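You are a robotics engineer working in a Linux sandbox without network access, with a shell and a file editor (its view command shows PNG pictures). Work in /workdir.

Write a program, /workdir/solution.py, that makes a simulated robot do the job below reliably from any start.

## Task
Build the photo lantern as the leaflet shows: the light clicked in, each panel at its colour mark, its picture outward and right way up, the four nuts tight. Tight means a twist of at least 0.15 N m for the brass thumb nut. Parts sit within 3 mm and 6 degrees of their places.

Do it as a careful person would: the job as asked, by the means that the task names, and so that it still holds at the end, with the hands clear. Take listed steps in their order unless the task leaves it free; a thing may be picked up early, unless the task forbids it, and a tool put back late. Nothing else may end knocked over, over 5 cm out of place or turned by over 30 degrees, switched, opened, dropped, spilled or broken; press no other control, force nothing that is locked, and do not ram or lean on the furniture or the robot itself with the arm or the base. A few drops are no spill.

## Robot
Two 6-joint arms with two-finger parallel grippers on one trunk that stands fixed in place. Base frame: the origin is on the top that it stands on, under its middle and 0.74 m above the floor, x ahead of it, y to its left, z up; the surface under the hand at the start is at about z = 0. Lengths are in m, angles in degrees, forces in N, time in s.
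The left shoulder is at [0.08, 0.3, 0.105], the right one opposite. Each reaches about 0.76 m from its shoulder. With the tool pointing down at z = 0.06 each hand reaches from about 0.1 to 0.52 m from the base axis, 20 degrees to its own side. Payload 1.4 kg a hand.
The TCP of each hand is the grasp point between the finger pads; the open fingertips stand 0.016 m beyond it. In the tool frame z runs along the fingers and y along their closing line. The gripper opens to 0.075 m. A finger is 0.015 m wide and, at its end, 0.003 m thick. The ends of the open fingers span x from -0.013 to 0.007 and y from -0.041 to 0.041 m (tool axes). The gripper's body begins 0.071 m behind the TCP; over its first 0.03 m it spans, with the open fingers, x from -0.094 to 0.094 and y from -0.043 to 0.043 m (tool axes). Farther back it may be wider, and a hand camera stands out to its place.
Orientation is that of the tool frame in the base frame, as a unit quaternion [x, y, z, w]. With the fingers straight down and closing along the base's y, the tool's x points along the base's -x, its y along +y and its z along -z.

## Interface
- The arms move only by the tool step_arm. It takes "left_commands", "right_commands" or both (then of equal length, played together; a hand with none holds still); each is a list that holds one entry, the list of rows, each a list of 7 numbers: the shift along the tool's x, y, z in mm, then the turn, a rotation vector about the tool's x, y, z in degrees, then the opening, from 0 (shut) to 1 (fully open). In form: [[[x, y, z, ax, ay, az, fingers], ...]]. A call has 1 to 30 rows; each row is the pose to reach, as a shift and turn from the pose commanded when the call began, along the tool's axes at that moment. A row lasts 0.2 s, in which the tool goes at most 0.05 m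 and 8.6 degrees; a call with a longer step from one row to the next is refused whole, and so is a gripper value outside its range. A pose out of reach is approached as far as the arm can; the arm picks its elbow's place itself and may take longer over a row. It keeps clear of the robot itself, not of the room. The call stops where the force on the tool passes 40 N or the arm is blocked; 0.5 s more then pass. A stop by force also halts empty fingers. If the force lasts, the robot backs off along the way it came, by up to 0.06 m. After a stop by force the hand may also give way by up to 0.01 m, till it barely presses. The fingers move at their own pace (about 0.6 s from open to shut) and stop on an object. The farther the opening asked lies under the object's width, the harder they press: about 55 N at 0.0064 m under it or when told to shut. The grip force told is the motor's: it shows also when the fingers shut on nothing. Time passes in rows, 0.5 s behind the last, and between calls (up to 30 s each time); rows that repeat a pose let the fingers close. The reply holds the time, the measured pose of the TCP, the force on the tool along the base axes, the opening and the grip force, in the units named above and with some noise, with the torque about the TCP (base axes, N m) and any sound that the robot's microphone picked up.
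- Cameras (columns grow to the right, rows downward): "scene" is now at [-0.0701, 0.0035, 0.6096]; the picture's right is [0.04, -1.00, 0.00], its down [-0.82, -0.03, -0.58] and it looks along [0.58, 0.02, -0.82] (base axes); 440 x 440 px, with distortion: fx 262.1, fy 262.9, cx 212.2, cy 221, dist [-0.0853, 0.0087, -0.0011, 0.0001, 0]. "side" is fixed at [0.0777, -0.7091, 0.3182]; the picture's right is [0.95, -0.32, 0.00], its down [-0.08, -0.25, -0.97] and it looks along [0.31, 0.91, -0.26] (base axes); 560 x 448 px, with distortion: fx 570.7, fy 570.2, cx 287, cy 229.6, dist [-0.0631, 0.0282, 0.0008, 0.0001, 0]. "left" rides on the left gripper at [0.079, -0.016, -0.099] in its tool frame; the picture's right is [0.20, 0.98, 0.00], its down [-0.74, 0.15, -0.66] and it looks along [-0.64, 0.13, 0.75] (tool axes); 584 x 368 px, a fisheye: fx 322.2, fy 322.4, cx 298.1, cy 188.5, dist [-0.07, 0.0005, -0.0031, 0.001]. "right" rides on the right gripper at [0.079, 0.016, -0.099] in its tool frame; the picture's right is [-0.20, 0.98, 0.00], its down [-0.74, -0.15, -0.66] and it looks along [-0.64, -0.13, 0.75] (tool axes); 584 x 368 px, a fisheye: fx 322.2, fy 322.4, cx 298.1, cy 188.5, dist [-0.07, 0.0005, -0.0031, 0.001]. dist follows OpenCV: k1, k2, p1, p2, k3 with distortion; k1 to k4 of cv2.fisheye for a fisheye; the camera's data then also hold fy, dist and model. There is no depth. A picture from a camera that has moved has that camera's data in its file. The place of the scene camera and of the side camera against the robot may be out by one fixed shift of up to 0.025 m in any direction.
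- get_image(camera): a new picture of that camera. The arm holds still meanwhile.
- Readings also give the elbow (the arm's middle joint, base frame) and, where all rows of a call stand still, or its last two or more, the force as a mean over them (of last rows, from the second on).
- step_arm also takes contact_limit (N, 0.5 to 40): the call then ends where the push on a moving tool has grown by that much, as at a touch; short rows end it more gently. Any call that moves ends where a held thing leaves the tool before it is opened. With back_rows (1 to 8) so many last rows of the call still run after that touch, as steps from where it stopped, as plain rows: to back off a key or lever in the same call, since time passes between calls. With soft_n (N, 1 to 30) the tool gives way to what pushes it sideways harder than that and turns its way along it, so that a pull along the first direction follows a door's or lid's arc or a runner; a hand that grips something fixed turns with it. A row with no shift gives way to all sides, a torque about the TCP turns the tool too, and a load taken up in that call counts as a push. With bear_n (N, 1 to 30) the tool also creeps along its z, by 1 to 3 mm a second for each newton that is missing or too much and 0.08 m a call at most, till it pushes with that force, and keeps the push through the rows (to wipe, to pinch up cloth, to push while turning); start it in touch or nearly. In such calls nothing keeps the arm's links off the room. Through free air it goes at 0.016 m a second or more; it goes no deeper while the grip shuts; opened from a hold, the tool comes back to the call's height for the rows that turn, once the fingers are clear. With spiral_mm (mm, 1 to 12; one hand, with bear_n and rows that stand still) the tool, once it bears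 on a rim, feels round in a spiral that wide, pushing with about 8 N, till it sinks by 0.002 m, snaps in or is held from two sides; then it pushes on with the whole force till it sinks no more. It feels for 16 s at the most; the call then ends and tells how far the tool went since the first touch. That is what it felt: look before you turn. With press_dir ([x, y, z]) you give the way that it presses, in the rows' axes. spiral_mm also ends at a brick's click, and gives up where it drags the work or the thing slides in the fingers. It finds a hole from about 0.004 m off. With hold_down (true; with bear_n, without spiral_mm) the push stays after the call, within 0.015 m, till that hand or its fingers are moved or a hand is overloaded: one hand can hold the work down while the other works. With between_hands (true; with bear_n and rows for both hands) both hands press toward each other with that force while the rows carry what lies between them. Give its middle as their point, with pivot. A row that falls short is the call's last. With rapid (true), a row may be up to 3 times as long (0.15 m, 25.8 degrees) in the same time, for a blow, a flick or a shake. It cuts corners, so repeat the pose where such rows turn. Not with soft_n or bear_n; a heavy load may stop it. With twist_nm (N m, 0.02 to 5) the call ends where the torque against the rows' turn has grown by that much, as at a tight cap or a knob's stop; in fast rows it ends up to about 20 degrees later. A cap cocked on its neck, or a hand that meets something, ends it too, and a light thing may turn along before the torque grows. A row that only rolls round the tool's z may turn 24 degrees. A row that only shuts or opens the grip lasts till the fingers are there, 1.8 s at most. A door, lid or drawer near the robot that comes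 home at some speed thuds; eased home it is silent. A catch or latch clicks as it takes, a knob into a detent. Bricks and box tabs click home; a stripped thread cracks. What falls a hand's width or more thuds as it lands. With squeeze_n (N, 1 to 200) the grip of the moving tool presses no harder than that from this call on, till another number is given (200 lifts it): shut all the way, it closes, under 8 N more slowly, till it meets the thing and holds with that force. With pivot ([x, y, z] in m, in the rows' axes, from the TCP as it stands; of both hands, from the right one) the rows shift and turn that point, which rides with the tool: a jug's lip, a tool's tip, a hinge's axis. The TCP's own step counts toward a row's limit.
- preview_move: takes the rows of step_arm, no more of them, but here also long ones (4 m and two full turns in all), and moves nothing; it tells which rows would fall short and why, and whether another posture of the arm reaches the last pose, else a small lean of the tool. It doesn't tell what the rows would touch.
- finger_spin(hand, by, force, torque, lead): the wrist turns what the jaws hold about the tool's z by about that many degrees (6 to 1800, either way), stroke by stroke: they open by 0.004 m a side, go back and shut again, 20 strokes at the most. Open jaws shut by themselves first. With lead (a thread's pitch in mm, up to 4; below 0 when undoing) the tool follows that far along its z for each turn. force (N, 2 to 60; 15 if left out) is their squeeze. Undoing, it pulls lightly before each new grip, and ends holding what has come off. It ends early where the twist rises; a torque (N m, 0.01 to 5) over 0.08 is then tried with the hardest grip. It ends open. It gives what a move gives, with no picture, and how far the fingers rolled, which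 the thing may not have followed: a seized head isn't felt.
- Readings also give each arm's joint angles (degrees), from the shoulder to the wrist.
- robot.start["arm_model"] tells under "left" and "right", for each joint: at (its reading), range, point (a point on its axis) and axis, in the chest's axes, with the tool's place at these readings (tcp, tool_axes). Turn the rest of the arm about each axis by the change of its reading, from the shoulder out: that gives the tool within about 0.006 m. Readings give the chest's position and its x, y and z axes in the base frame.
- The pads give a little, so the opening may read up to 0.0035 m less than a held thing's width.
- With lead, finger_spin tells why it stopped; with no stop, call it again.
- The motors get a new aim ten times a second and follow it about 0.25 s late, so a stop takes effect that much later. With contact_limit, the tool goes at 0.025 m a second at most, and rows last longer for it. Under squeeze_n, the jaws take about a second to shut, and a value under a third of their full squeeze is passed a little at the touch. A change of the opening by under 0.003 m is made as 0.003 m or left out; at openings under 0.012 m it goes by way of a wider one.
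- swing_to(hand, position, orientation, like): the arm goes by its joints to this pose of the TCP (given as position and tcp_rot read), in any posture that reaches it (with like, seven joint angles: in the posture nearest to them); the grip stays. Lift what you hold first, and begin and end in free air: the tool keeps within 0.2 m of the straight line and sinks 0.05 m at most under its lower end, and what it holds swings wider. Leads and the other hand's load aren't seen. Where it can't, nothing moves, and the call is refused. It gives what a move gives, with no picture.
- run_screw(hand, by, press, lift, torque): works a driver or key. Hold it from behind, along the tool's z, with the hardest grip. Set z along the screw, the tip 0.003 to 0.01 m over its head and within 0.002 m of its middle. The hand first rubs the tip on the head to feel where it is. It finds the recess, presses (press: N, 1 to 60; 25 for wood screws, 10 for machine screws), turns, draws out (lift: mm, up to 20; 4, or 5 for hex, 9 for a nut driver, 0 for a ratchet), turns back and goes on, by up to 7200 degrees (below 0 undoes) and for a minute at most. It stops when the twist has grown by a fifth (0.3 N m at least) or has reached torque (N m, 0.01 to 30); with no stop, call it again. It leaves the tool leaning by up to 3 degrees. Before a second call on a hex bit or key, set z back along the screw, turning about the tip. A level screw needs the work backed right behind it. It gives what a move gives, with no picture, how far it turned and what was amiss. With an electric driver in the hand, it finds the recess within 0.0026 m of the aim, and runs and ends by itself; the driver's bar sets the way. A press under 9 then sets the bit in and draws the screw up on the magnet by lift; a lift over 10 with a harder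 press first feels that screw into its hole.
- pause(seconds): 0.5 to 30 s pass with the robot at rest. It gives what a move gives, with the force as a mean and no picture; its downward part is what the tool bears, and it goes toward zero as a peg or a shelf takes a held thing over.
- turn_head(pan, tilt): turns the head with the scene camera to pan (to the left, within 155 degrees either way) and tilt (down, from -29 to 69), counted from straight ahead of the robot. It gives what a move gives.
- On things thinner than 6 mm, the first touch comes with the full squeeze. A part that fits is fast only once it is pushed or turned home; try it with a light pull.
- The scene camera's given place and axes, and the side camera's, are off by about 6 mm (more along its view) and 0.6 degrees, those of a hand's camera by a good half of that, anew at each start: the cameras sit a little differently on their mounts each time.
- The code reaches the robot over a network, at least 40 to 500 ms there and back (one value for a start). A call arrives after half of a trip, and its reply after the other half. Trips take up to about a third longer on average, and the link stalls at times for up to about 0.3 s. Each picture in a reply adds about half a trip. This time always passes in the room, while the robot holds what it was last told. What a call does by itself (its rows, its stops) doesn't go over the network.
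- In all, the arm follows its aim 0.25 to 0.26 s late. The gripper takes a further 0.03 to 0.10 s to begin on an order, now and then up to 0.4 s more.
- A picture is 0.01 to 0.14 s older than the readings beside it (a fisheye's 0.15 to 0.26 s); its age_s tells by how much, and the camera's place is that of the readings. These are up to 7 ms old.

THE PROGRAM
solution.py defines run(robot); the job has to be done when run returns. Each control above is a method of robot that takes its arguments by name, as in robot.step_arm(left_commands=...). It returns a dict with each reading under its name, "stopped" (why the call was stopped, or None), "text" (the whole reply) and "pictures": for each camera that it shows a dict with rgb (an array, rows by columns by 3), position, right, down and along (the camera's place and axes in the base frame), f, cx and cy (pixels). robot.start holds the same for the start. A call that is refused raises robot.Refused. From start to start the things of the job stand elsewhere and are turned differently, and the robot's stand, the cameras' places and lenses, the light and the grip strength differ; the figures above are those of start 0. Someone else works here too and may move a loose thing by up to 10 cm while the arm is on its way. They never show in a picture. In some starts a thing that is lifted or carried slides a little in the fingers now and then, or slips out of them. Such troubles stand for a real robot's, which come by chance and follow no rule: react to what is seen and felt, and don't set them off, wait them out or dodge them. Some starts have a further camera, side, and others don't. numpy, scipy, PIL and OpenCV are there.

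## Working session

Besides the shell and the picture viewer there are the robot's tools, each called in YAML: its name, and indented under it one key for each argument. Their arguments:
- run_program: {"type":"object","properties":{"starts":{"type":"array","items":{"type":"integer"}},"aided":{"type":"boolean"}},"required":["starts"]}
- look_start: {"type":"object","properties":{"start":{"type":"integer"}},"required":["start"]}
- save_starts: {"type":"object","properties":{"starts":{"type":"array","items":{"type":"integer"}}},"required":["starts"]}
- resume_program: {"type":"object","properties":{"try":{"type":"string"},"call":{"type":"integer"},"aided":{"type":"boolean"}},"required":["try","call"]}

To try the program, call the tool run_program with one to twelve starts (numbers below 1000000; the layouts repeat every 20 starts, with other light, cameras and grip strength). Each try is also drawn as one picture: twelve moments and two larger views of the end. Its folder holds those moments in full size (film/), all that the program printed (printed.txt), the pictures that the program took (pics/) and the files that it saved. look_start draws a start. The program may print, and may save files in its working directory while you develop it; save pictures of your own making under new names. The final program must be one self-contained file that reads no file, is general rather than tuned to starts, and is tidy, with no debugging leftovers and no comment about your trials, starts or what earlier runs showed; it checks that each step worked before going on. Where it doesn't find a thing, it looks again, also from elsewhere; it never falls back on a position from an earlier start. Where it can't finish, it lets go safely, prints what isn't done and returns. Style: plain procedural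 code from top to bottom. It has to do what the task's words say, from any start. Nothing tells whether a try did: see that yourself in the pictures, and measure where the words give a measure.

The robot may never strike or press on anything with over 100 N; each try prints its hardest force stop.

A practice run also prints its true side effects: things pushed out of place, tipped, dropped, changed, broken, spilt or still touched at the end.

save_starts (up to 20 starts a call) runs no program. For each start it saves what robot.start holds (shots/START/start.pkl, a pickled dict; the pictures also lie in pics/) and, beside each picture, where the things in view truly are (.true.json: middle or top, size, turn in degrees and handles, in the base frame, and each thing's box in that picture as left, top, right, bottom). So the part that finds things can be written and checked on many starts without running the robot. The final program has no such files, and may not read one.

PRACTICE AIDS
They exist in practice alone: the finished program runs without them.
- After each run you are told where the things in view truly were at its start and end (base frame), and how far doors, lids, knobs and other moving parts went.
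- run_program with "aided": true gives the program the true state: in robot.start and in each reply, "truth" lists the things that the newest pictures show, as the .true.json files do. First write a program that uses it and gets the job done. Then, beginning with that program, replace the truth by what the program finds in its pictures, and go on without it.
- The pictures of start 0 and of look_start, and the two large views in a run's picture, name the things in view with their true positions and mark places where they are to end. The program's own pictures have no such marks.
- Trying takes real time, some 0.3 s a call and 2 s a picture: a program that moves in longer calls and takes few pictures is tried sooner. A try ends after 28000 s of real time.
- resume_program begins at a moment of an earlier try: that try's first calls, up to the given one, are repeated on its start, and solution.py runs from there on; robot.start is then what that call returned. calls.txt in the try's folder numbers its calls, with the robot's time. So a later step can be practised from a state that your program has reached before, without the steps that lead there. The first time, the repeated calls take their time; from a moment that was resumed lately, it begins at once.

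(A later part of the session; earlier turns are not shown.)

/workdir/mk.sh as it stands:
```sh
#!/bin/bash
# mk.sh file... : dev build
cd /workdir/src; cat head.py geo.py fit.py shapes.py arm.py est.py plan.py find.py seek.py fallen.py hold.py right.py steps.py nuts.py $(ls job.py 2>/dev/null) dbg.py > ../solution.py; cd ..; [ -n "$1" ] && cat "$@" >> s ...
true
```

```bash
cd /workdir && cat src/hold.py
```

```text
# ---------------------------------------------------------------- picking up and fitting in

PAD = np.array([-2.0, 0.0, 7.5])
# Heights over an opening: to carry a part there, and to line it up.
CARRY, HOVER = 22.0, 3.5
# How far a part may have slid in the fingers, along the tool's axes, and the base in its frame.
SLIDE = np.array([7.0, 0.3, 7.0, 0.5, 7.0, 0.5])
BASE_PLAY = np.array([0.5, 0.5, 0.03, 0.03, 0.03, 0.4])
GROUND = ("board", "room")
# Bearings of a hand's fingers against that of its arm, the best first.
ASIDE = np.array([0, 20, -20, 40, -40, 60, -60, 80, -80, 100, -100])
# The hands and poses with which the part now in work was gripped; a new attempt prefers others.
tried = []


def grip(point, yaw, lean):
    """The tool's pose, in a part's frame, with its pads at point."""
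    return pose(point, facing(yaw, lean)) @ pose(-PAD)


def short_of(name, G, distance):
    """The tool's pose so far short of a grip: above it, or straight back from the edge of a fallen panel."""
    T = place_of(name) @ G
    return T @ pose((0, 0, -distance)) if things[name].get("fallen") else lifted(T, distance)


def askew(name, G):
    """The room that a part with flat faces needs between fingers that don't lie square to them."""
    return 10 * KINDS[kind_of(name)]["flat"] * np.sqrt(max(1 - np.max(G[:3, 1] ** 2), 0))


def ease_at(hand, stops, gap, around, close, least):
    """How easily a hand takes some poses: 1 with ample reach and room. It gives up once that is under least."""
    score, joints = 1.0, []
    for T in stops:
        q, margin = reach(hand, T)
        joints.append(q)
        score = min(score, margin / 5)
        if score <= least:
            return score
    for q in joints:
        score = min(score, clearance(hand, q, gap, around, close, False) / 9)
        if score <= least:
            break
    return score


def clear_of_robot(hand, name, G):
    """Whether the robot lets a hand come to a grip, give or take a little; it is asked for things close to it."""
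    kind = KINDS[kind_of(name)]
    if holder(name) or (inv(from_robot()) @ place_of(name))[0, 3] > 240:
        return True
    for each in HANDS:
        rest(each, 40)
    stops = [reach(hand, pose((x, y, 0)) @ short_of(name, G, rise))[0]
             for rise in (kind["rise"], 0) for x, y in ring(0, 0, 6, 4)]
    way = np.linspace(arms[hand]["aim"], stops[0], 22)
    aims = np.clip([*way, *stops], *arms[hand]["limits"].T)
    return max(falls_short(hand, aims, kind["width"] + kind["spare"]), default=0) < len(way)


def choose_grip(name, options, fall, close, least=0.25):
    """The first of the options (hand, grip, goal) with reach, room and a view at both ends, or else the best."""
    start, around, kind = place_of(name), fixtures(), KINDS[kind_of(name)]
    best, at_start = (least, None), {}
    for hand, G, goal in options:
        room = (kind["width"] + min(kind["spare"], 12) + askew(name, G), around, (name, *close), best[0])
        key = (hand, G.tobytes())
        if key not in at_start:
            stops = [short_of(name, G, kind["rise"] * k) for k in (0, 1, 0.5)]
            score = ease_at(hand, stops, *room)
            if score > best[0]:
                score = min(score, 0.3 + len(in_view(hand, reach(hand, stops[1])[0], name)) / 50)
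            at_start[key] = score, 0.6 ** sum(hand == used and np.abs(difference(stops[0], T)).max() < 14 for used, T in tried)
        score, freshness = at_start[key]
        if score * freshness > best[0]:
            score = min(score, ease_at(hand, [lifted(goal @ G, fall * k) for k in (0, 1, 0.5)], *room))
        if score * freshness > best[0] and not clear_of_robot(hand, name, G):
            at_start[key] = 0, 0
        elif score * freshness > best[0]:
            best = (score * freshness, (hand, G, goal))
            if best[0] >= 1:
                break
    if best[1] is None:
        raise Failed("no way was found to hold the %s" % name)
    tried.append((best[1][0], start @ best[1][1]))
    log("grip", name, best[0], best[1][0], "fingers", (start @ best[1][1])[:3, 2], best[1][1][:3, 3])  #DBG
    return best[1]


def take_hold(hand, name, point):
    """Notes a thing as held at its point: the pads centre it and square it to themselves."""
    kind = KINDS[kind_of(name)]
    things[name].update(start=place_of(name), width=min(arms[hand]["gap"], kind["width"]))
    X = inv(tool(hand)) @ place_of(name)
    across = X[1, :3]
    if kind["flat"]:
        k = (np.abs(across) / kind["shape"]["points"].max(0)).argmax()
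        squared = np.eye(3)[k] * np.sign(across[k])
    else:
        squared = unit(across * (1, 1, 0))
    R = X[:3, :3] @ rot(unit(np.cross(squared, across)) * np.degrees(np.arccos(min(squared @ across, 1))))
    log("   held at", carry(X, point), "gap", arms[hand]["gap"], np.degrees(np.cross(squared, across)))  #DBG
    T = pose(carry(X, point) * (1, 0, 1), R) @ pose(-np.array(point))
    put(name, T, along_axes(T, (1.5, 0.25, 1.5, 0.4, 1.5, 0.4 if kind["flat"] else 1.5)), hand, middle=point)


def pick(hand, name, G):
    """Grips a thing, looking at it from a little way off and again between the fingers.

    Then it is lifted, or else the other hand, which held it, lets go."""
    kind, giver = KINDS[kind_of(name)], holder(name)
    width, rise, doubt = kind["width"], kind["rise"], doubt_of(name, kind["doubt"])
    narrow = width + kind["spare"] + askew(name, G)
    if not giver:
        rest(other(hand), 40 * (place_of(name)[1, 3] * SIDE_OF[hand] < 0))
    above = need(hand, short_of(name, G, rise), reach(hand, place_of(name) @ G)[0])
    around = obstacles(hand)
    wide = [gap for gap in (OPEN, (OPEN + narrow) / 2) if clearance(hand, above, gap, around, [name]) > 10]
    travel(hand, above, (wide + [narrow])[0])
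    loosen(name, doubt)
    if not observe([hand], name, doubt=doubt * 9):
        raise Failed("the %s wasn't where it had been" % name)
    for tolerance in (2.4, 3.2, 4.0):
        glide(hand, short_of(name, G, rise), jaws=narrow)
        glide(hand, short_of(name, G, rise * 0.45), 7)
        learn_sag(hand, 0.7)
        glide(hand, place_of(name) @ G, 5)
        learn_sag(hand, 0.3)
        loosen(name, doubt / 9)
        if sight([look(hand)], name, doubt * 4) == 0:
            break
        log("   arrived", difference(place_of(name) @ G, tool(hand)))  #DBG
        if np.linalg.norm(difference(place_of(name) @ G, tool(hand))[:3]) < tolerance:
            set_jaws(hand, 0)
            if max(width - 4.5, 0.4) < arms[hand]["gap"] < width + 1.5 + 2 * askew(name, G):
                take_hold(hand, name, carry(G, PAD))
                if giver:
                    set_jaws(giver, narrow)
                    glide(giver, tool(giver) @ pose((0, 0, -rise)), 7)
                else:
                    draw_off(hand, 28)
                return check_hold(name)
            log("   bad gap", arms[hand]["gap"])  #DBG
            set_jaws(hand, narrow)
            break
    glide(hand, short_of(name, G, rise), 8)
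    raise Failed("the %s wasn't gripped" % name)


def holding(name, T):
    """The tool's pose that puts the held thing at T."""
    return T @ inv(in_holder(name))


def check_hold(name):
    gap, width = arms[holder(name)]["gap"], things[name]["width"]
    if gap < max(width - 3, width / 2):
        raise Failed("the %s left the fingers" % name)


def measure_held(name, others=()):
    """Looks with both cameras at how the held thing lies in the fingers, and at the things it is to meet."""
    hand = holder(name)
    check_hold(name)
    loosen(name, doubt_of(name, SLIDE / 7))
    if not observe((hand, other(hand)), name, *others, doubt=doubt_of(name, SLIDE)):
        raise Failed("the %s isn't seen in the fingers" % name)


def bring(name, goal, height, others, later=()):
    """Takes the held thing to a height over its goal, and has the other hand watch it there."""
    hand = holder(name)
    if np.linalg.norm(off_goal(name, goal)[:2]) < 12:
        draw_off(hand, max(height + CARRY - off_goal(name, goal)[2], 1))
        with suppress(Failed):
            glide(hand, holding(name, lifted(goal, height + CARRY)), 7)
    else:
        travel(hand, holding(name, lifted(goal, height + CARRY)))
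    check_hold(name)
    later = [*later, *(need(hand, holding(name, lifted(goal, z))) for z in (height / 2, 0))]
    go_and_watch(other(hand), goal[:3, 3] + (0, 0, height + 10), [name, *others], later)
    measure_held(name, [thing for thing in others if thing != "base"])


def ramp_to(hand, q, gain):
    """Comes down to q the same way each time, so that friction leaves the same lag, and learns that lag."""
    arm = arms[hand]
    rise = jacobian(hand, q)[2]
    ways = np.where(np.abs(rise) > 0.4, np.sign(rise), 1)
    aim = q + arm["sag"] - ways * FRICTION
    aims = [aim + ways * (0.8, 1, 1, 0.9, 0.9, 0.9) * k for k in (1, 1, 1, 0.75, 0.5, 0.25, 0, 0, 0)]
    arm["goal"] = q
    play(hand, in_rows(hand, arm["aim"], np.clip(aims, arm["limits"][:, 0] + 0.2, arm["limits"][:, 1] - 0.2)))
    arm["sag"] += gain * np.clip(q - arm["q"], -0.8, 0.8)


def off_goal(name, T, point=(0, 0, 0)):
    return carry(place_of(name), point) - carry(T, point)


def depth_in(name, T, point=(0, 0, 0)):
    """How far a point of the held thing is down in the opening at T; 0 if it is beside it."""
    off = off_goal(name, T, point)
    log("   depth", off, arms[holder(name)]["force"])  #DBG
    return -off[2] if np.hypot(off[0], off[1]) < 4 else 0.0


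def sink(name, goal, points, tolerance, depth, others=()):
    """Brings points of the held thing just over their places at goal(), and lowers it by the shoulder alone.

    The other joints stay stuck where they are, so the thing comes down where it was measured.
    Returns how far it went in."""
    hand = holder(name)
    arm = arms[hand]
    points = np.array(points, float)
    shoulder = np.eye(6)[1]
    for n in range(18):
        q = need(hand, holding(name, goal()))
        shoulder_up = shoulder / jacobian(hand, q, carry(in_holder(name), points[0]))[2, 1]
        ramp_to(hand, q + shoulder_up * (HOVER + 2 * (n < 2)), max(0.8 / (1 + 0.4 * n), 0.25))
        if n == 1:
            measure_held(name, others)
        down = tool_at(hand, arm["q"] + shoulder * (q - arm["q"])) @ in_holder(name)
        miss = (carry(down, points) - carry(goal(), points)) @ goal()[:3, :2]
        log("   home", n, miss.ravel(), "z", off_goal(name, goal(), points[0])[2].round(1))  #DBG
        if n > 1 and (np.abs(miss) < np.array(tolerance) * (1 + n / 16)).all():
            break
    way = shoulder_up * (off_goal(name, goal(), points[0])[2] + depth)
    arm["goal"] = arm["q"] - way
    play(hand, [arm["aim"] - way * k for k in (0.2, 0.4, 0.6, 0.8, 1, 1)])
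    return depth_in(name, goal(), points[0])


def wiggle(name, T, size, spin, pivot=(0, 0, 0)):
    """Circles the held thing's aim round T, so that it can fall into a hole that it stands on."""
    hand = holder(name)
    path = [arms[hand]["goal"]]
    for k in range(25):
        r, a = min(1, (k + 1) / 8, (24 - k) / 5), k * np.pi / 4
        shake = pose(r * np.multiply(size, (np.cos(a), np.sin(a), 0)), turn(r * spin * np.sin(0.7 * a)))
        path.append(need(hand, holding(name, T @ pose(pivot) @ shake @ pose(-np.array(pivot))), path[-1]))
    follow(hand, path[1:])
    loosen("base", BASE_PLAY)


def enter(name, goal, points, tolerance, depth, enough, others=()):
    """Sinks the held thing into the opening at goal(); after a miss it feels round, and later aims a little aside.

    A soft arm that presses on a rim slides off its aim, which the next search allows for."""
    slide = np.zeros(2)
    for attempt, aside in enumerate([(0, 0), (0, 0), *ring(0, 0, 1.8, 5)]):
        if sink(name, lambda: pose((*aside, 0)) @ goal(), points, tolerance, depth, others) > enough:
            return
        centre = pose((*aside - slide, -depth)) @ goal()
        wiggle(name, centre, 2.5 + attempt / 4, 1.5)
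        if depth_in(name, goal(), points[0]) > enough:
            return
        slide = np.clip(off_goal(name, centre)[:2], -3, 3)
        glide(holder(name), holding(name, lifted(goal(), 9)))
    raise Failed("the %s didn't go in" % name)


def lower(name, T):
    """Lowers a held thing, which is guided, to T; wiggles it where it hangs."""
    hand = holder(name)
    stuck = 0
    while off_goal(name, T)[2] > 1.2 + 2.5 * stuck:
        if stuck == 4:
            raise Failed("the %s stuck on its way down" % name)
        level = max(off_goal(name, T)[2] - (18 if stuck else 32), 0)
        glide(hand, holding(name, lifted(T, level - 2.5)), 7)
        if off_goal(name, T)[2] - level > (3 if level else 1.2):
            stuck += 1
            wiggle(name, lifted(T, max(off_goal(name, T)[2] - 6, -3)), 1 + stuck / 2, 1.0 + stuck)
        log("   lower", level, difference(place_of(name), T), arms[hand]["force"], stuck)  #DBG


def press(hand, tip, force, rows=6):
    """Leans the joints' aims off their places so that a point of the tool pushes straight down with force."""
    arm = arms[hand]
    torques = np.degrees(jacobian(hand, arm["q"], tip)[2]) * -force / 1000
    aim = np.clip(arm["q"] + arm["sag"] + torques / STIFFNESS, arm["limits"][:, 0] + 0.2, arm["limits"][:, 1] - 0.2)
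    arm["goal"] = arm["q"].copy()
    play(hand, in_rows(hand, arm["aim"], np.linspace(arm["aim"], aim, rows + 1)[1:]))


def ease(hand):
    """Takes the aims back to where the joints are, so that the hand pushes on nothing."""
    arm = arms[hand]
    arm["goal"] = arm["q"].copy()
    play(hand, in_rows(hand, arm["aim"], np.linspace(arm["aim"], arm["q"] + arm["sag"], 4)[1:]))


def resting(name, R, spot):
    """The pose, with the axes R, in which a part touches the ground at spot."""
    shape = things[name]["shape"]
    return pose(spot - (*(R @ shape["centre"])[:2], (shape["points"] @ R[2]).min()), R)


def touch_down(name, goal):
    """Takes the held part to its goal on the mat, going on downward till it must have touched."""
    hand = holder(name)
    travel(hand, holding(name, lifted(goal, 25)))
    check_hold(name)
    observe([hand], name, doubt=doubt_of(name, SLIDE))
    glide(hand, holding(name, lifted(goal, 7)), 6)
    learn_sag(hand, 1.0)
    glide(hand, holding(name, lifted(goal, -4)), 2.5)
    log("   touch down", difference(place_of(name), goal), arms[hand]["force"])  #DBG


def let_go(name, sigma, rise, spare=10.0):
    """Opens the fingers a little and draws them off upward."""
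    hand = holder(name)
    ease(hand)
    put(name, place_of(name), sigma)
    loosen("base", BASE_PLAY)
    set_jaws(hand, things[name]["width"] + spare)
    draw_off(hand, rise)


def free_spots(name, hand):
    """The places on the mat, on a hand's own side, with the most room round them."""
    around = all_but(fixtures(), name, "board", *BOUNDS)
    size = things[name]["shape"]["radius"]
    spots = [np.array([x, y * SIDE_OF[hand], MAT_TOP]) for x in (-55, -25, -80) for y in (185, 150, 220, 255, 285)]
    room = [min(65, *(distance(carry(inv(T), [spot + (0, 0, 10)]), shape) - size for shape, T in around))
            for spot in spots]
    return [spots[k] for k in np.argsort(-np.array(room), kind="stable")[:3] if room[k] > 12 - size / 5]


def tipping_grips(name, end, change, along=0.0, roll=0.0):
    """Ways to take a part near its middle and set it on a free spot with one end (1 or -1) tipped upward by change.

    A hand leans farthest both ways when it faces well aside of its arm, so that is how the part is set down."""
    start, kind = place_of(name), KINDS[kind_of(name)]
    options = []
    for hand in nearest_hands(start[:3, 3]):
        if 25 < tilt_of(start) < 155:
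            yaws = [(heading(way * end * start[:3, 2]), way) for way in (-1, 1)]
        else:
            yaws = heading(start[:3, 0]) + np.arange(4) * 90 if kind["flat"] else bearing(hand, start[:3, 3]) + ASIDE
            yaws = [(yaw, way) for yaw in yaws for way in ((-1, 1) if change else (1,))]
        for spot, (yaw, way) in product(free_spots(name, hand), yaws):
            for last in [8 + way * 44] if change > 45 else (22, 10, 32, 0, -12, 42, 54, -26):
                first, point = last - way * change, np.array([0, 0, kind["grip"] + along])
                R = turn(roll) @ start[:3, :3].T @ facing(yaw, first)
                for lean in (first, last):
                    up = R @ facing(0, lean)[2]
                    point += up * max(13.3 + lean / 40 - point @ up + (kind["shape"]["points"] @ up).min(), 0)
                options += [(hand, pose(point, R) @ pose(-PAD),
                             resting(name, facing(bearing(hand, spot) + off, last) @ R.T, spot))
                            for off in (65, -65, 80, -80) + (30, -30) * (change <= 45)]
    return options


def put_down(name, goals=()):
    """Sets the held part on the mat, at a goal or else just as it is held, lets go, and looks how it lies."""
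    spots = free_spots(name, holder(name))
    for goal in [*goals, *(resting(name, place_of(name)[:3, :3], spot) for spot in spots)]:
        with suppress(Failed):
            touch_down(name, goal)
            break
    else:
        raise Failed("the %s couldn't be set down" % name)
    let_go(name, (2, 2, 1, 1, 1, 1), KINDS[kind_of(name)]["rise"] + 25 * (name in POSTS), 14)
    middle = carry(place_of(name), things[name]["shape"]["centre"])
    yaw = heading(place_of(name)[:3, 2 if 25 < tilt_of(goal) < 155 else 0])
    if not inspect(name, ways_to_lie(kind_of(name), *middle[:2], yaw)):
        raise Failed("the %s isn't where it was set down" % name)


def set_aside(name):
    """Tips a part upward by up to a quarter turn, or else lays it where it can be taken better."""
    tilt = tilt_of(place_of(name))
    tips, moves = [(1, tilt - 90 * (tilt > 135) - short) for short in (6, 14)], [(1, 0)]
    if name in POSTS and tilt > 25:
        tips = [(1, tilt - 6)] + [(-1, 174 - tilt)] * (tilt > 86)
        moves = [(1, tilt - 90, along, roll) for roll in (0, 15, -15, 30, -30) for along in (0, 20, -20, 36, -36)]
    try:
        options = [option for way in tips if tilt > 25 for option in tipping_grips(name, *way)]
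        hand, G, goal = choose_grip(name, options, 25, GROUND, 0.65)
    except Failed:
        hand, G, goal = choose_grip(name, (option for way in moves for option in tipping_grips(name, *way)), 25, GROUND)
    things[name].pop("goal", None)
    pick(hand, name, G)
    put_down(name, [goal @ pose(R=turn(rvec(G @ in_holder(name))[2]))])


def take(name, grips_for, fall, close):
    """Picks a part up, unless it is held so already, with one of the grips (hand, grip, goal) for the way it stands.

    One that has fallen over or stands out of reach is first set aside."""
    if holder(name):
        if "goal" in things[name]:
            return
        put_down(name)
    for attempt in range(6):
        start = place_of(name)
        try:
            least = 0.7 if name in NUTS and not attempt else 0.25
            hand, G, goal = choose_grip(name, grips_for(start) if tilt_of(start) < 25 else [], fall, close, least)
        except Failed:
            set_aside(name)
            continue
        things[name]["goal"] = goal
        return pick(hand, name, G)
    raise Failed("the %s couldn't be stood upright" % name)
```

```bash
cd /workdir && cat src/fallen.py src/steps.py src/exp22.py src/exp40.py src/dbg.py
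```

```text
# ---------------------------------------------------------------- finding a fallen post or panel

def changes(pic, before):
    """How surely each pixel of the head camera's picture differs from an earlier one, from 0 to 1."""
    now, then = (cv2.GaussianBlur(np.sqrt(each["rgb"].astype(np.float32)), (0, 0), 0.7) for each in (pic, before))
    step = np.linalg.norm(now - then, axis=2)
    sure = np.clip(step / (2 * np.median(step) + 0.2) - 1, 0, 1)
    return cv2.GaussianBlur(cv2.morphologyEx(sure, cv2.MORPH_CLOSE, np.ones((3, 3))), (0, 0), 1)


def covered(pic, parts):
    """The pixels of a picture that these (shape, pose in the camera) parts cover."""
    rows, columns = pic["rgb"].shape[:2]
    pixels = np.stack(np.meshgrid(np.arange(0.5, columns, 2), np.arange(0.5, rows, 2)), -1)
    mask = hidden(rays(pic, pixels) * 2000, parts, margin=2.5).reshape(pixels.shape[:2])
    return cv2.resize(mask.astype(np.float32), (columns, rows))


def carried(poses, points):
    """The places of some points of a body in each of many poses."""
    poses = poses.astype(np.float32)
    return points.astype(np.float32) @ poses[:, :3, :3].transpose(0, 2, 1) + poses[:, None, :3, 3]


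def pixels_of(pic, T, poses, points):
    return project(pic, carried(T @ poses, points))


def at_pixels(images, uv, *index):
    column, row = np.moveaxis(np.clip(uv + 0.5, 0, np.array(images.shape[:-3:-1]) - 1).astype(int), -1, 0)
    return images[(*index, row, column)]


def edge_score(pic, T, free, shape, poses, blur):
    """How well the edges on the faces that a body turns to the camera match a picture, in each of many poses."""
    E = shape["edges"][:: len(shape["edges"]) // 130 + 1]
    outward = unit(np.cross(E[:, 3:6], E[:, 6:9]))
    outward *= np.sign(((E[:, :3] - shape["centre"]) * outward).sum(1))[:, None]
    ways = unit(np.linalg.inv(T @ poses)[:, :3, 3] - shape["centre"])
    uv = pixels_of(pic, T, poses, E[:, :3])
    along = pixels_of(pic, T, poses, E[:, :3] + E[:, 3:6]) - uv
    way = np.round(np.arctan2(-along[..., 0], along[..., 1]) * 8 / np.pi).astype(int) % 8
    found = at_pixels(edge_maps(pic, blur) * free, uv, way) * blur ** 0.7
    dark = E[:, 9] < 0
    light = cv2.GaussianBlur(np.log(colours(pic)[..., 0] + 0.01), (0, 0), blur * 0.6)
    outside, inside = (at_pixels(light, pixels_of(pic, T, poses, E[dark, :3] + E[dark, 6:9] * k)) for k in (-3, 2.3))
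    found[:, dark] = np.tanh((outside - inside) * 2 * blur) * 0.5 * at_pixels(free, uv[:, dark])
    weight = np.maximum(ways @ outward.T, 0) * np.linalg.norm(along, axis=2)
    return (found * weight).sum(1) / weight.sum(1)


def stirred(poses, centre, shift, spin, chance):
    """Poses, each moved and turned about its centre by chance."""
    moves = np.tile(np.eye(4), (len(poses), 1, 1))
    sizes = chance.uniform(0.3, 1.3, (len(poses), 1))
    moves[:, :3, :3] = Rotation.from_rotvec(chance.normal(0, spin, (len(poses), 3)) * sizes, degrees=True).as_matrix()
    moves[:, :3, 3] = centre - moves[:, :3, :3] @ centre + chance.normal(0, shift, (len(poses), 3)) * sizes
    return poses @ moves


def best_apart(poses, scores, shape, apart, n):
    """The n best poses of a box, of which no two have all their corners within so many mm."""
    order = np.argsort(-scores)[:1500]
    corners = np.array([(*corner, z) for corner in rect(0, 0, 1, 1) for z in (0, 1)]) * shape["points"].max(0)
    corners = carried(poses[order], corners)
    kept = []
    while len(order) and len(kept) < n:
        kept.append(order[0])
        far = np.linalg.norm(corners[:, :, None] - corners[0], axis=3).min(2).max(1) > apart
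        order, corners = order[far], corners[far]
    return poses[kept]


def fallen_poses(kind, gate, ways, views):
    """The likeliest poses of a part that lies on some rays of the first view and within its gate, by all views' edges."""
    shape, chance, n = KINDS[kind]["shape"], np.random.default_rng(0), 40000
    pic, T, _ = views[0]
    centre, eye = shape["centre"], inv(T)[:3, 3]
    inner = centre + chance.uniform(-0.95, 0.95, (40, 3)) * (shape["points"].max(0) - centre)
    outer = shape["points"][:: len(shape["points"]) // 40 + 1]

    def misfit(poses):
        x, y, z = carried(poses, outer).T
        gap = (z - ground_at(kind, x, y, -3)).min(0)
        outside = 0.85 - at_pixels(gate, pixels_of(pic, T, poses, inner)).mean(1)
        return 0.5 * np.maximum(outside, 0) + 0.02 * np.maximum(-gap - 1.5, 0) + 0.002 * np.maximum(gap, 0)

    slopes = np.where(chance.random(n) < 0.7, np.abs(chance.normal(0, 16, n)), chance.uniform(0, 95, n))
    angles = np.c_[chance.uniform(0, 360, n), 90 - slopes, chance.uniform(0, 360, n)]
    poses = np.tile(np.eye(4), (n, 1, 1))
    poses[:, :3, :3] = Rotation.from_euler("ZYZ" if kind == "post" else "ZYX", angles, degrees=True).as_matrix()
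    heights = chance.choice([0, 10, 10, 10, 18, 25, 32], n) - carried(poses, outer - centre)[..., 2].min(1)
    ways = ways[chance.integers(len(ways), size=n)]
    poses[:, :3, 3] = eye + ways * ((heights - eye[2]) / ways[:, 2])[:, None] - poses[:, :3, :3] @ centre
    best = poses = poses[np.argsort(misfit(poses))[:8000]]
    for blur, shift, spin, keep in ((3, 5, 7, 120), (3, 4, 7, 80), (2, 3, 5, 60), (1.5, 2, 4, 40), (1, 1.5, 3, 30), (1, 3, 0, 12)):
        scores = sum(edge_score(*view, shape, poses, blur) for view in views) / len(views) - misfit(poses)
        best = best_apart(poses, scores, shape, 2 + shift, keep)
        poses = np.vstack([best, stirred(np.repeat(best, 5000 // keep, 0), centre, shift, spin, chance)])
    log("   fallen", len(views), scores.max().round(2), carry(best[0], centre), round(tilt_of(best[0])))  #DBG
    return best


def find_fallen(name):
    """Finds a post or a panel by what has changed since its step began, as the head's camera shows it."""
    kind = kind_of(name)
    shape = KINDS[kind]["shape"]
    things.pop(name, None)
    pic, T, _ = survey(name)
    before, start = link["before"]

    def view_of(pic, T):
        parts = blockers_for(pic["hand"]) if "hand" in pic else known_in(T)
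        return pic, T, 1 - covered(pic, all_but(parts, "board", "base"))

    scene, old_place = view_of(pic, T), covered(pic, [(shape, T @ start)])
    changed = np.minimum(changes(pic, before), 1 - old_place)
    gate = np.maximum(changed, 0.65 * np.maximum(old_place, 1 - scene[2]))
    rows, columns = np.nonzero(gate > 0.6)
    ways, eye = rays(pic, np.c_[columns, rows]) @ T[:3, :3], inv(T)[:3, 3]
    spots = eye + ways * (30 - eye[2]) / ways[:, 2:]
    unexplained = (changed[rows, columns] > 0.8) & (np.abs(spots[:, 0] + 30) < 230) & (np.abs(spots[:, 1]) < 420)
    for _ in range(4):
        if unexplained.sum() > 15:
            target = carry(fallen_poses(kind, gate, ways[unexplained], [scene])[0], shape["centre"])
        else:
            target = carry(start, shape["centre"])
        off = np.linalg.norm(spots - target, axis=1)
        things.pop(name, None)
        views = [scene]
        for hand, aside in [(hand, aside) for aside in (0, 45, -45) for hand in nearest_hands(target)]:
            view = view_from(hand, target, aside) if len(views) < 4 else None
            views += [view_of(*view)] if view else []
        if inspect(name, [*fallen_poses(kind, gate, ways[off < off.min() + 65], views), start], 0.6):
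            return True
        if unexplained.sum() <= 15:
            break
        unexplained &= off > off.min() + 50
    return False


def locate(name, again):
    """Finds a part that isn't where it belongs: where it last was, or else anywhere."""
    if again and name in things and inspect(name, [lifted(place_of(name), height) for height in (0, 4, 8, 13)], 0.7):
        return
    if not (find_loose if kind_of(name) in LOOKS else find_fallen)(name):
        things.pop(name, None)
        raise Failed("the %s wasn't found" % name)
    things[name]["fallen"] = name in PANELS



# ---------------------------------------------------------------- the steps of the leaflet

def on_base(T, height=0.0):
    return place_of("base") @ lifted(T, height)


def back_off(name, T):
    """Lifts the held thing clear after a miss, which may have shifted the base."""
    glide(holder(name), holding(name, lifted(T, 9)))
    loosen("base", BASE_PLAY)


def sits(name, goal, play=2.0):
    """Whether a part that was left at its goal is seen there, with both cameras or from other places."""
    if name not in things or holder(name) or np.hypot(*off_goal(name, on_base(goal))[:2]) > 6:
        return False
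    middle = things[name]["shape"]["centre"]
    for hand in (None, *nearest_hands(goal[:3, 3])):
        put(name, on_base(goal), KINDS[kind_of(name)]["seat"], middle=middle)
        if hand:
            rest(other(hand))
            go_and_watch(hand, carry(on_base(goal), 1.7 * middle), [name])
        seen = observe([hand] if hand else HANDS, name, doubt=doubt_of(name, (0.1, 0.1, 8, 0.2, 0.2, 0.2)))
        off = difference(place_of(name), on_base(goal))
        log("PLACED", name, seen, off)  #DBG
        if seen and np.abs(off[:2]).max() < 2.5 and -play - 1 < off[2] < play and np.abs(off[3:5]).max() < 4:
            return True
    return False


def fit_light(name, goal):
    def grips_for(start):
        return [(hand, grip((0, 0, 15.5), yaw, lean), pose((0, 0, BASE_TOP), turn(end - yaw)))
                for lean in (15, 22, 30, 38) for hand in nearest_hands(start[:3, 3]) for end in range(-180, 180, 15)
                for yaw in bearing(hand, start[:3, 3]) + np.array([0, -40, 40]) - rvec(start)[2]
                if abs(wrap(end - bearing(hand, (0, 0)))) < 80]

    take(name, grips_for, 115, ("board", "base"))
    hand, goal = holder(name), things[name]["goal"]
    travel(hand, holding(name, on_base(goal, 115)))
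    check_hold(name)
    sight([look(hand)], name, doubt_of(name, SLIDE))
    glide(hand, holding(name, on_base(goal, CARRY)))
    go_and_watch(other(hand), (0, 0, 45), [name, "base"])
    measure_held(name)
    if sink(name, lambda: on_base(goal, RING_TOP - BASE_TOP), [(0, 0, 0)], (0.5, 0.5), 5) < 0.9:
        wiggle(name, on_base(goal, -1), 2.5, 1.5)
    let_go(name, (1, 1, 1, 1, 1, 0.1), 22, 7)
    log("light", difference(place_of("light"), on_base(goal)))  #DBG
    click_light(hand, pose(on_base(goal, 25.5)[:3, 3], tool(hand)))


def click_light(hand, top):
    """Presses the top of the light with the shut fingers until it clicks."""
    tip = np.array([0, 0, FINGER_PROFILE[0, 0]])
    top = top @ pose(-tip)
    for _ in range(3):
        glide(hand, lifted(top, 14), jaws=6)
        learn_sag(hand)
        glide(hand, lifted(top, -3), 4)
        for force in (12, 19, 25, 30, 34):
            if link["snapped"] or np.linalg.norm(difference(tool(hand), top)[:3]) > 3 + force / 2:
                break
            try:
                press(hand, tip, force, 3)
            except Failed:
                break
            log("   press", force, difference(tool(hand), top), arms[hand]["force"])  #DBG
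        ease(hand)
        if link["snapped"]:
            break
    glide(hand, lifted(top, 30), 8)
    draw_off(hand, 70, 40)
    loosen("base", BASE_PLAY)
    if not link["snapped"]:
        raise Failed("the light didn't click in")


def fit_post(name, goal):
    entry = ROD_TOP - FLOOR
    take(name, lambda start: [(hand, grip((0, 0, height), yaw, lean), goal @ pose(R=turn(end - yaw)))
                              for lean in (22, 28, 34, 40, 46) for height in (64, 54) for hand in HANDS
                              for yaw in (0, -90, 90, 180) for end in (0, -90, 90)], entry + CARRY, ("base",))
    goal = things[name]["goal"]
    bring(name, on_base(goal), entry, ["base"])
    enter(name, lambda: on_base(goal, entry), [(0, 0, 0)], (0.7, 0.7), 8, 3.5)
    lower(name, on_base(goal))
    let_go(name, (0.6, 0.6, 2, 0.3, 0.3, 1.5), 75)


def slots_for(goal):
    """The two posts at a panel's goal, and the panel's pose with its foot level in the mouths of their slots."""
    posts, mouths = [], []
    for y in (-45, 45):
        rod = carry(on_base(goal), (0, y, 0))
        posts.append(min(POSTS, key=lambda post: np.linalg.norm(place_of(post)[:3, 3] - rod)))
        T = place_of(posts[-1])
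        inward = np.round(T[:3, :3].T @ on_base(goal)[:3, 1] * -np.sign(y))
        mouths.append(carry(T, inward * 8 + (0, 0, POST_HEIGHT)))
    along = mouths[1] - mouths[0]
    return posts, pose((mouths[0] + mouths[1]) / 2, turn(np.degrees(np.arctan2(-along[0], along[1]))))


def stand_and_regrip(name, G):
    """Stands the held panel on the mat between the loosened fingers, and takes it again with the grip G."""
    hand = holder(name)
    around, grips = fixtures(), (inv(in_holder(name)), G)
    spots = [np.array([x, y * SIDE_OF[hand], MAT_TOP]) for y in (125, 165, 205, 245, 285, 95) for x in (-30, -65, 0, 60)]
    best = (0.25, None)
    for spot in spots:
        for off in (0, 30, -30, 60, -60):
            T = pose(spot, turn(bearing(hand, spot) + off - heading(G[:3, 2])))
            edge = carry(T, [(0, y, 6) for y in range(-38, 39, 4)])
            room = min(distance(carry(inv(place), edge), shape) + 20 * (key in ("board", "room"))
                       for key, (shape, place) in around.items())
            if room > 20 and best[0] < 1:
                stops = [lifted(T, height) @ each for height in (0, 30) for each in grips]
                best = max(best, (ease_at(hand, stops, 8, around, (), best[0]), T), key=lambda pair: pair[0])
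    if best[1] is None:
        raise Failed("no place was found to stand the %s" % name)
    log("stand", best[0], six(best[1]))  #DBG
    touch_down(name, best[1])
    ease(hand)
    put(name, place_of(name), (1, 1, 1, 1, 1, 1))
    set_jaws(hand, 8)
    glide(hand, place_of(name) @ G, 2)
    learn_sag(hand)
    set_jaws(hand, 0)
    if arms[hand]["gap"] < 0.8:
        raise Failed("the %s fell over" % name)
    take_hold(hand, name, carry(G, PAD))
    loosen(name, doubt_of(name, SLIDE / 3))
    draw_off(hand, 28)


def take_panel(name, goal, fall, posts):
    """Takes a panel from its stand; where no one grip suits both the stand and the slots, it is changed on the way."""
    grips = [(hand, grip((0, 0, PANEL_HEIGHT - depth), yaw, first), grip((0, 0, PANEL_HEIGHT - depth), yaw, last))
             for first, last in [(lean, lean) for lean in (24, 30, 36, 42, 48)]
             + [(first, last) for first in (28, 20, 10) for last in (38, 44, 50, 55)]
             for depth in (16, 24) for hand in HANDS[::-1] for yaw in (90, -90)]
    options = [(hand, G, goal @ later @ inv(G)) for hand, G, later in grips]
    hand, G, end = choose_grip(name, options, fall, ("base", *posts))
    pick(hand, name, G)
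    if not np.allclose(end, goal):
        stand_and_regrip(name, inv(goal) @ end @ G)


def fit_panel(name, goal):
    """One corner goes into its slot first, well short of the slot's back; pushed there, it lets the other in."""
    things[name]["goal"] = goal
    entry = POST_TOP - BASE_TOP
    posts = slots_for(goal)[0]
    if things[name].get("fallen"):
        right_panel(name, goal, entry + CARRY, ("base", *posts))
    elif not holder(name):
        take_panel(name, goal, entry + CARRY, posts)
    hand = holder(name)
    bring(name, on_base(goal), entry, posts)
    near = -np.sign(in_holder(name)[2, 1])
    corner = np.array([0, near * 38.4, 0])

    def tilted(inward, height, tilt):
        return slots_for(goal)[1] @ pose(corner + (0, -near * inward, height), rot((-near * tilt, 0, 0))) @ pose(-corner)

    for attempt in range(5):
        depth = sink(name, lambda: tilted(1.3, 0, 4.5), [corner, -corner], [(0.3, 0.9), (0.6, 9)], 4.5, posts)
        if depth < 2.5 and attempt:
            wiggle(name, tilted(1.3, -4.5, 4.5), (2.5, 0.5, 0), 0)
            depth = -off_goal(name, tilted(1.3, 0, 4.5), corner)[2]
        if depth > 2.5:
            glide(hand, holding(name, tilted(-1.5, -5, 4.5)), 1)
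            log("   pushed", difference(place_of(name), tilted(0, -5, 4.5)), arms[hand]["force"])  #DBG
            follow(hand, [need(hand, holding(name, tilted(-1.5, -5 - k * 0.5, 4.5 - k * 0.5))) for k in range(1, 10)])
            for spin in (0, 2, 3.5):
                if spin:
                    wiggle(name, tilted(-1.5, -7, 0), (0.5, 1, 0), spin, corner)
                depth = -off_goal(name, tilted(0, 0, 0), -corner)[2]
                log("   second", spin, depth, difference(place_of(name), tilted(0, 0, 0)), arms[hand]["force"])  #DBG
                if depth > 5:
                    break
            if depth > 5:
                break
        back_off(name, tilted(1.3, 0, 4.5))
        for post in posts:
            loosen(post, (0.5, 0.5, 0, 0.3, 0.3, 1.5))
    else:
        raise Failed("the %s didn't go into its slots" % name)
    measure_held(name, posts)
    lower(name, on_base(goal))
    let_go(name, (0.6, 0.6, 2, 0.3, 0.3, 1.5), 50)
    for post in posts:
        loosen(post, (0.5, 0.5, 0, 0.3, 0.3, 1.5))


def fit_roof(name, goal):
    entry = ROD_TOP - POST_TOP
    take(name, lambda start: [(hand, grip((0, 0, 29), yaw, lean), goal @ pose(R=turn(end)))
                              for lean in (18, 26, 34) for hand in HANDS
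                              for yaw in bearing(hand, start[:3, 3]) + ASIDE[:7] - rvec(start)[2]
                              for end in (0, 90, 180, 270) if abs(wrap(end + yaw - bearing(hand, (0, 0)))) < 50],
         entry + CARRY, ("base",))
    goal = things[name]["goal"]
    bring(name, on_base(goal), entry, ["base"])
    enter(name, lambda: on_base(goal, entry), np.c_[RODS, np.zeros(4)], (0.9, 0.9), 9, 5)
    lower(name, on_base(goal))
    let_go(name, (0.6, 0.6, 2, 0.3, 0.3, 1.5), 35)
    things["base"]["shape"] = base_shape(roofed=True)


# drop tests
import sys
_follow=follow
def follow(hand, path, jaws=None):
    load=load_of(hand); rng=DBG['rng']
    if load and len(path)>6 and sys._getframe(1).f_code.co_name=='travel' and sys._getframe(2).f_code.co_name in('bring','fit_light') and kind_of(load[0]) in DBG['drops'] and load[0] not in DBG.setdefault('dropped',[]):
        DBG['dropped'].append(load[0]); k=int(rng.uniform(.0,.9)*len(path))+1
        _follow(hand,path[:k],jaws); log('DROP',load[0],six(place_of(load[0])))
        set_jaws(hand,things[load[0]]['width']+6); set_jaws(hand,things[load[0]]['width']+6); set_jaws(hand,0)
        raise Failed('dropped')
    _follow(hand,path,jaws)
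_insist=insist
def insist(name,goal,fit):
    try: _insist(name,goal,fit); log('RESULT',name,'ok')
    except Failed as e:
        log('RESULT',name,'failed',e); stand_down(); things.pop(name,None)
        if name not in NUTS and 'post' not in DBG['drops'] and kind_of(name) not in DBG['drops'] or name=='roof': raise
_main=main
def main(robot):
    h=int(robot.start['pictures']['scene']['rgb'].sum())%9973
    DBG['rng']=np.random.default_rng(h); DBG['drops']=MODES[h%len(MODES)]; log('MODE',DBG['drops']); _main(robot)
MODES=[('light','post')]
def dev_steps(steps): return steps[1:9] if 'panel' in DBG['drops'] else steps if 'nut' in DBG['drops'] else steps[:5]
def main(robot):
    c=pickle.load(open('/workdir/resume.pkl','rb')); restore(robot,'/workdir/resume.pkl'); robot.start=c['start']
    steps=leaflet(c['panels']); steps=steps[[s[1] for s in steps].index(c['name']):][:2]
    regroup(c['name']); old=place
    def first(name,goal,fit,again): return old(name,goal,fit,again or name==c['name'])
    globals()['place']=first
    try:
        for s in steps: insist(*s[1:]); log('RESULT',s[0],'ok')
    except Failed as e: log('RESULT failed',e)
    stand_down()
import pickle, os, time
np.set_printoptions(suppress=True, linewidth=220, precision=2)
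DBG = {"n": 0, "last": None, "truth": None, "time": 0}
def log(*a):
    with open(DBG.get("logfile", "log.txt"), "a") as f: print(f"[{DBG['n']+DBG.get('first',0)}]", *a, file=f)
def log_reply(hand, reply):
    extra = [l for l in reply["text"].split("\n") if l and not l.startswith(("time", "left_", "right_", "chest", "head", "left joints", "right joints"))]
    if extra: log("   TEXT", extra)
def log_pic(pic):
    pic["n"] = DBG["n"] + DBG.get("first", 0)
def log_sight(name, views, z, L, share, count, good):
    if not DBG.get("mute"): log("   sight", "".join(v[0]["hand"][0] for v in views), name, "ok" if good else "BAD", f"{share:.2f} {count} z2={z@z:.1f}", (L @ z)[:6].round(1))
    for view in views:
        if "hook" in DBG: DBG["hook"](view[0], name, view, z, good)
def truth(word):
    return [o for o in DBG["truth"] or link["robot"].start.get("truth", []) if word in o["name"]]
def nut_truth():
    return [(o['centre'][2], o.get('yaw'), o.get('tilt')) for o in truth('nut') if o['centre'][2] > .09] + [(o['centre'][:2], o['yaw']) for o in truth('lantern base')]
def log_stroke(hand, n):
    A, r = arms[hand], DBG["last"]
    u = np.linalg.solve(jacobian(hand, A["q"], PAD), (0, 0, 0, 0, 0, 1.0)); lag = A["aim"] - A["sag"] - A["q"]
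    log("   stroke", n, "tz", A["torque"][2], "work %.2f" % (lag * STIFFNESS @ u), "lag6 %.2f" % lag[5], "F", A["force"], r[hand + "_gripper_force"], "gap %.1f" % A["gap"], [o.get('yaw') for o in truth('nut') if o['centre'][2] > .09])
def after_tight(*a): pass
def dev_steps(steps): return steps
class Recorder:
    def __init__(s, robot):
        s.r = robot; s.start = robot.start; s.Refused = robot.Refused
        if "hook" not in DBG: pickle.dump(dict(robot.start), open("log.pkl", "wb"))
    def __getattr__(s, k):
        def call(**kw):
            r = getattr(s.r, k)(**kw); DBG["n"] += 1
            if "time" in r: DBG["last"] = r; DBG["time"] = r["time"]
            if r.get("truth"): DBG["truth"] = r["truth"]
            if "hook" not in DBG:
                with open("log.pkl", "ab") as f: pickle.dump((k, kw, r), f)
            return r
        return call
def checkpoint(tag):
    log("CHECKPOINT", tag, "t", DBG["time"], "cpu %.0f" % time.process_time(), time.strftime("%H:%M"))
    if "hook" in DBG: return
    pickle.dump(dict(faces=faces, loose=loose, arms=arms, belief=belief, things=things, link={k: v for k, v in link.items() if k not in ("robot", "reply")}, n=DBG["n"] + DBG.get("first", 0)), open(f"cp_{tag}.pkl", "wb"))
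def restore(robot, path):
    c = pickle.load(open(path, "rb")); arms.update(c["arms"]); belief.update(c["belief"]); things.update(c["things"]); link.update(c["link"]); loose[:] = c.get("loose", []); faces.update(c.get("faces", {})); link["robot"] = robot; DBG["first"] = c["n"]
main = run
def run(robot):
    rec = Recorder(robot); link["robot"] = rec
    try: main(rec); log("FINISHED", DBG["time"])
    except BaseException as e:
        import traceback; log(traceback.format_exc()); print("ENDED", repr(e)[:200])
```

```bash
cd /workdir && cat fake2.py t87.py ds.sh sm.sh; ls fall | head -50; ls /tmp/P_* | head -5
```

```text
"""fake2.py layout kind n: dry runs of the step for a part that lies anyhow"""
import sys,time
src=open('/workdir/fake.py').read(); exec(src[:src.index("r=R();g['run']")])
r=R(); g['link']['robot']=r; globals().update({k:v for k,v in g.items() if k not in('pick','press','R')})
find_kit(r); loose.extend(['light','roof',*NUTS]); survey('light'); kind=sys.argv[2]; rng=np.random.default_rng(int(sys.argv[1]))
import copy; keep=copy.deepcopy((arms,belief,things,r.T,r.q,r.a))
def insp(name,poses,least=0):
    T=place_of(name); put_loose(name,min(poses,key=lambda P:-(abs if kind=='post' else float)(P[:3,2]@T[:3,2])+abs(P[2,3]-T[2,3])/99)); return True
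g['inspect']=insp
td=g['touch_down']
def td2(name,goal):
    try: td(name,goal); log('  TD ok',carry(goal,things[name]['shape']['centre']).round(),round(tilt_of(goal)),round(heading(goal[:3,2])),tool(holder(name))[:3,2])
    except Failed as e: log('  TD',e,six(goal).round()); raise
g['touch_down']=td2
def stop(*a,**k): raise StopIteration
g['sink']=stop
for n in range(int(sys.argv[3])):
    c=copy.deepcopy(keep); [(d.clear(),d.update(e)) for d,e in zip((arms,belief,things,r.T,r.q,r.a),c)]; tried.clear(); open('log.txt','w')
    _,name,goal,fit_=[s for s in leaflet({}) if kind_of(s[1] or 'x')==kind][0]
    while True:
        x,y=rng.uniform(-130,165),rng.uniform(-100,250)*(1 if kind=='post' else rng.choice([-1,1])); ways=ways_to_lie(kind,x,y,rng.uniform(0,360)); ways=[w for w in ways if tilt_of(w)>25]
        T=ways[0] if rng.random()<.3 else ways[rng.integers(len(ways))]; P=carry(T,KINDS[kind]['shape']['points'])+(0,0,.6)
        if all(room_at(P,k)>0 for k in things if k!=name): break
    if len(sys.argv)>4 and str(n) not in sys.argv[4:]: continue
    put_loose(name,T); t=time.time()
    try: fit_(name,goal)
    except StopIteration: res='OK'
    except Failed as e: res='FAILED %s'%e
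    print(sys.argv[1],carry(T,things[name]['shape']['centre']).round(),round(tilt_of(T)),round(heading(T[:3,2])),res,[l.split(name)[1].split()[0][:4]+l.split(name)[1].split()[1][0] for l in open('log.txt') if '] grip' in l],'%.0fs'%(time.time()-t),flush=True)
    if len(sys.argv)>4: print(''.join(l for l in open('log.txt') if 'TD' in l or '] grip' in l))
import sys,pickle,glob,time,os
os.system('cd /workdir && ./mk.sh') if __name__=='__main__' and not os.environ.get('NOMK') else 0
exec(open('/workdir/solution.py').read().split("main = run")[0]); DBG['logfile']='/tmp/t87.log'
import dev
def load(f):
    d=pickle.load(open(f,'rb')); arms.update(d['arms']); belief.update(d['belief']); things.clear(); things.update(d['things']); link.update(d['link']); loose[:]=d['loose']; faces.update(d['faces'])
    class R:
        start=d['start']; Refused=ValueError
    link['robot']=R; return d
def true_of(d):
    kind=kind_of(d['name']); tr=[o for o in d['truth'] if kind in o['name'] and 'kit' not in o['name']]
    cs=[carry(from_robot(),np.array(o['centre'])*1000) for o in tr]
    if kind=='panel':
        o=min([o for o in d['start']['truth'] if 'panel' in o['name']],key=lambda o:np.hypot(*(carry(from_robot(),np.array(o['centre'])*1000)[:2]-STANDS[int(d['name'][-1])])))
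        o=[x for x in tr if x['name']==o['name']]
        return (carry(from_robot(),np.array(o[0]['centre'])*1000),o[0].get('tilt',0)) if o else (np.zeros(3),-1)
    known=[carry(place_of(n),things[n]['shape']['centre']) for n in things if kind_of(n)==kind and n!=d['name']]
    k=np.argmax([min(np.linalg.norm(c-x) for x in known) for c in cs]); return cs[k],tr[k].get('tilt',0)
def gate_of(d):
    pic,T,free=d['views'][0]; shape=KINDS[kind_of(d['name'])]['shape']; before,start=d['before']
    old=covered(pic,[(shape,T@start)]); changed=np.minimum(changes(pic,before),1-old)
    gate=np.maximum(changed,0.65*np.maximum(old,1-free)); rows,columns=np.nonzero(gate>.6)
    ways,eye=rays(pic,np.c_[columns,rows])@T[:3,:3],inv(T)[:3,3]; spots=eye+ways*(30-eye[2])/ways[:,2:]
    un=(changed[rows,columns]>.8)&(np.abs(spots[:,0]+30)<230)&(np.abs(spots[:,1])<420)
    return gate,ways,spots,un
if __name__=='__main__':
    ims=[]
    for f in sorted(glob.glob('fall/*%s*.pkl'%sys.argv[1])):
        d=load(f); kind=kind_of(d['name']); shape=KINDS[kind]['shape']; c,tilt=true_of(d); t=time.time()
        gate,ways,spots,un=gate_of(d)
        target=carry(fallen_poses(kind,gate,ways[un],d['views'][:1])[0],shape['centre']) if un.sum()>15 else carry(d['before'][1],shape['centre'])
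        off=np.linalg.norm(spots-target,axis=1); P=fallen_poses(kind,gate,ways[off<off.min()+65],d['views'])
        err=[np.linalg.norm(carry(X,shape['centre'])-c) for X in P]
        print(f[5:-4],'true',c.round(),tilt,'un',un.sum(),'first %.0f'%np.linalg.norm(target-c),'err',np.round(err[:3]),'min %.0f@%d'%(min(err),np.argmin(err)),'tilt %.0f'%tilt_of(P[0]),'%.0fs'%(time.time()-t),flush=True)
        pickle.dump(P,open('/tmp/P_'+f[5:],'wb')); row=[]
        for k,(p,V,_) in enumerate([d['views'][0]]+d['views'][:3]):
            if k==0: p=dict(p,rgb=np.dstack([gate*255]*3).astype(np.uint8))
            E=visible_pieces(p,shape,V@P[0],[]); cc=project(p,carry(V,c)); r=(75 if p['model']=='fisheye' else 65)*p['f']/np.linalg.norm(carry(V,c))+8
            im=dev.draw(p,[(E,V@P[0],(0,255,0))] if k>1 else [],66/r,(cc[0]-r,cc[1]-r,cc[0]+r,cc[1]+r)); o=np.zeros((132,132,3),np.uint8); im=im[:132,:132]; o[:im.shape[0],:im.shape[1]]=im
            if k==0: cv2.putText(o,f[14:-4],(2,12),0,.4,(255,255,0),1)
            row.append(o)
        ims+=(row+[row[0]*0]*3)[:4]
    dev.tile(ims,12)
#!/bin/bash
# ds.sh NNN : digest of drop tests
for d in $(ls -d runs/$1_* | sort -V); do echo "== ${d#runs/}"; grep -E "FAILED|RESULT|DROP|orient|hand over|bad gap|Error|\] grip |inspect" $d/log.txt | awk '/DROP/{on=1} on||/FAILED|failed|Error/{print} /RESULT/{on=0}' | sed -E "s/(\.[0-9]{2})[0-9]+/\1/g; s/ +/ /g; s/fingers.*//; s/; the commanded.*//; s/stopped in row.*hand\): //; s/DROP (\w+).*/DROP \1/; s/(hand over \w+ \S+).*/\1/; s/^\S+ inspect \w+ (. )?[0-9]+ \[(\S+).*/i\2/; s/.*FAILED dropped//; s/(the )?(panel|post|nut) [0-9] ?//g; s/grip /g/; s/FAILED/F/; s/(RESULT failed).*/\1/" | grep . | cut -c1-70 | tr '\n' '|' | sed -E 's/(RESULT [^|]*)\|/\1\n/g; s/\[([0-9]+)\] /\1 /g'; echo; done
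#!/bin/bash
# sm.sh NNN : troubles of each try of a batch
for d in $(ls -d runs/$1_* | sort -V); do echo "== ${d#runs/} $(grep CHECKP $d/log.txt | tail -1 | awk '{print $3,$1,$5,$7,$8}') $(grep -c "] FINISHED" $d/log.txt)"; grep -E "FAILED|LOST|heard: (th|cr)|MOVED" $d/log.txt | sed -E "s/ +/ /g; s/TEXT //; s/; the commanded.*//; s/stopped in row//g" | cut -c1-${W:-100} | awk '{k=$0; sub(/^\[[0-9]+\]/,"",k); if(k!=p)print; p=k}' | head -${N:-9}; done
022_start0_panel0.pkl
022_start0_panel1.pkl
022_start0_panel2.pkl
022_start0_panel3.pkl
022_start10_panel0.pkl
022_start10_panel1.pkl
022_start10_panel2.pkl
022_start10_panel3.pkl
022_start1_panel0.pkl
022_start1_panel1.pkl
022_start1_panel2.pkl
022_start1_panel3.pkl
022_start2_panel0.pkl
022_start2_panel1.pkl
022_start2_panel2.pkl
022_start2_panel3.pkl
022_start4_panel1.pkl
022_start4_panel2.pkl
022_start4_panel3.pkl
022_start8_panel0.pkl
022_start8_panel1.pkl
022_start8_panel2.pkl
022_start8_panel3.pkl
023_start12_post1.pkl
023_start12_post2.pkl
023_start15_post2.pkl
023_start16_post1.pkl
023_start16_post2.pkl
023_start18_post1.pkl
023_start19_post1.pkl
023_start3_post1.pkl
023_start7_post2.pkl
023_start9_post1.pkl
023_start9_post2.pkl
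027_start113_post2.pkl
/tmp/P_022_start0_panel0.pkl
/tmp/P_022_start0_panel1.pkl
/tmp/P_022_start0_panel2.pkl
/tmp/P_022_start0_panel3.pkl
/tmp/P_022_start10_panel0.pkl
```

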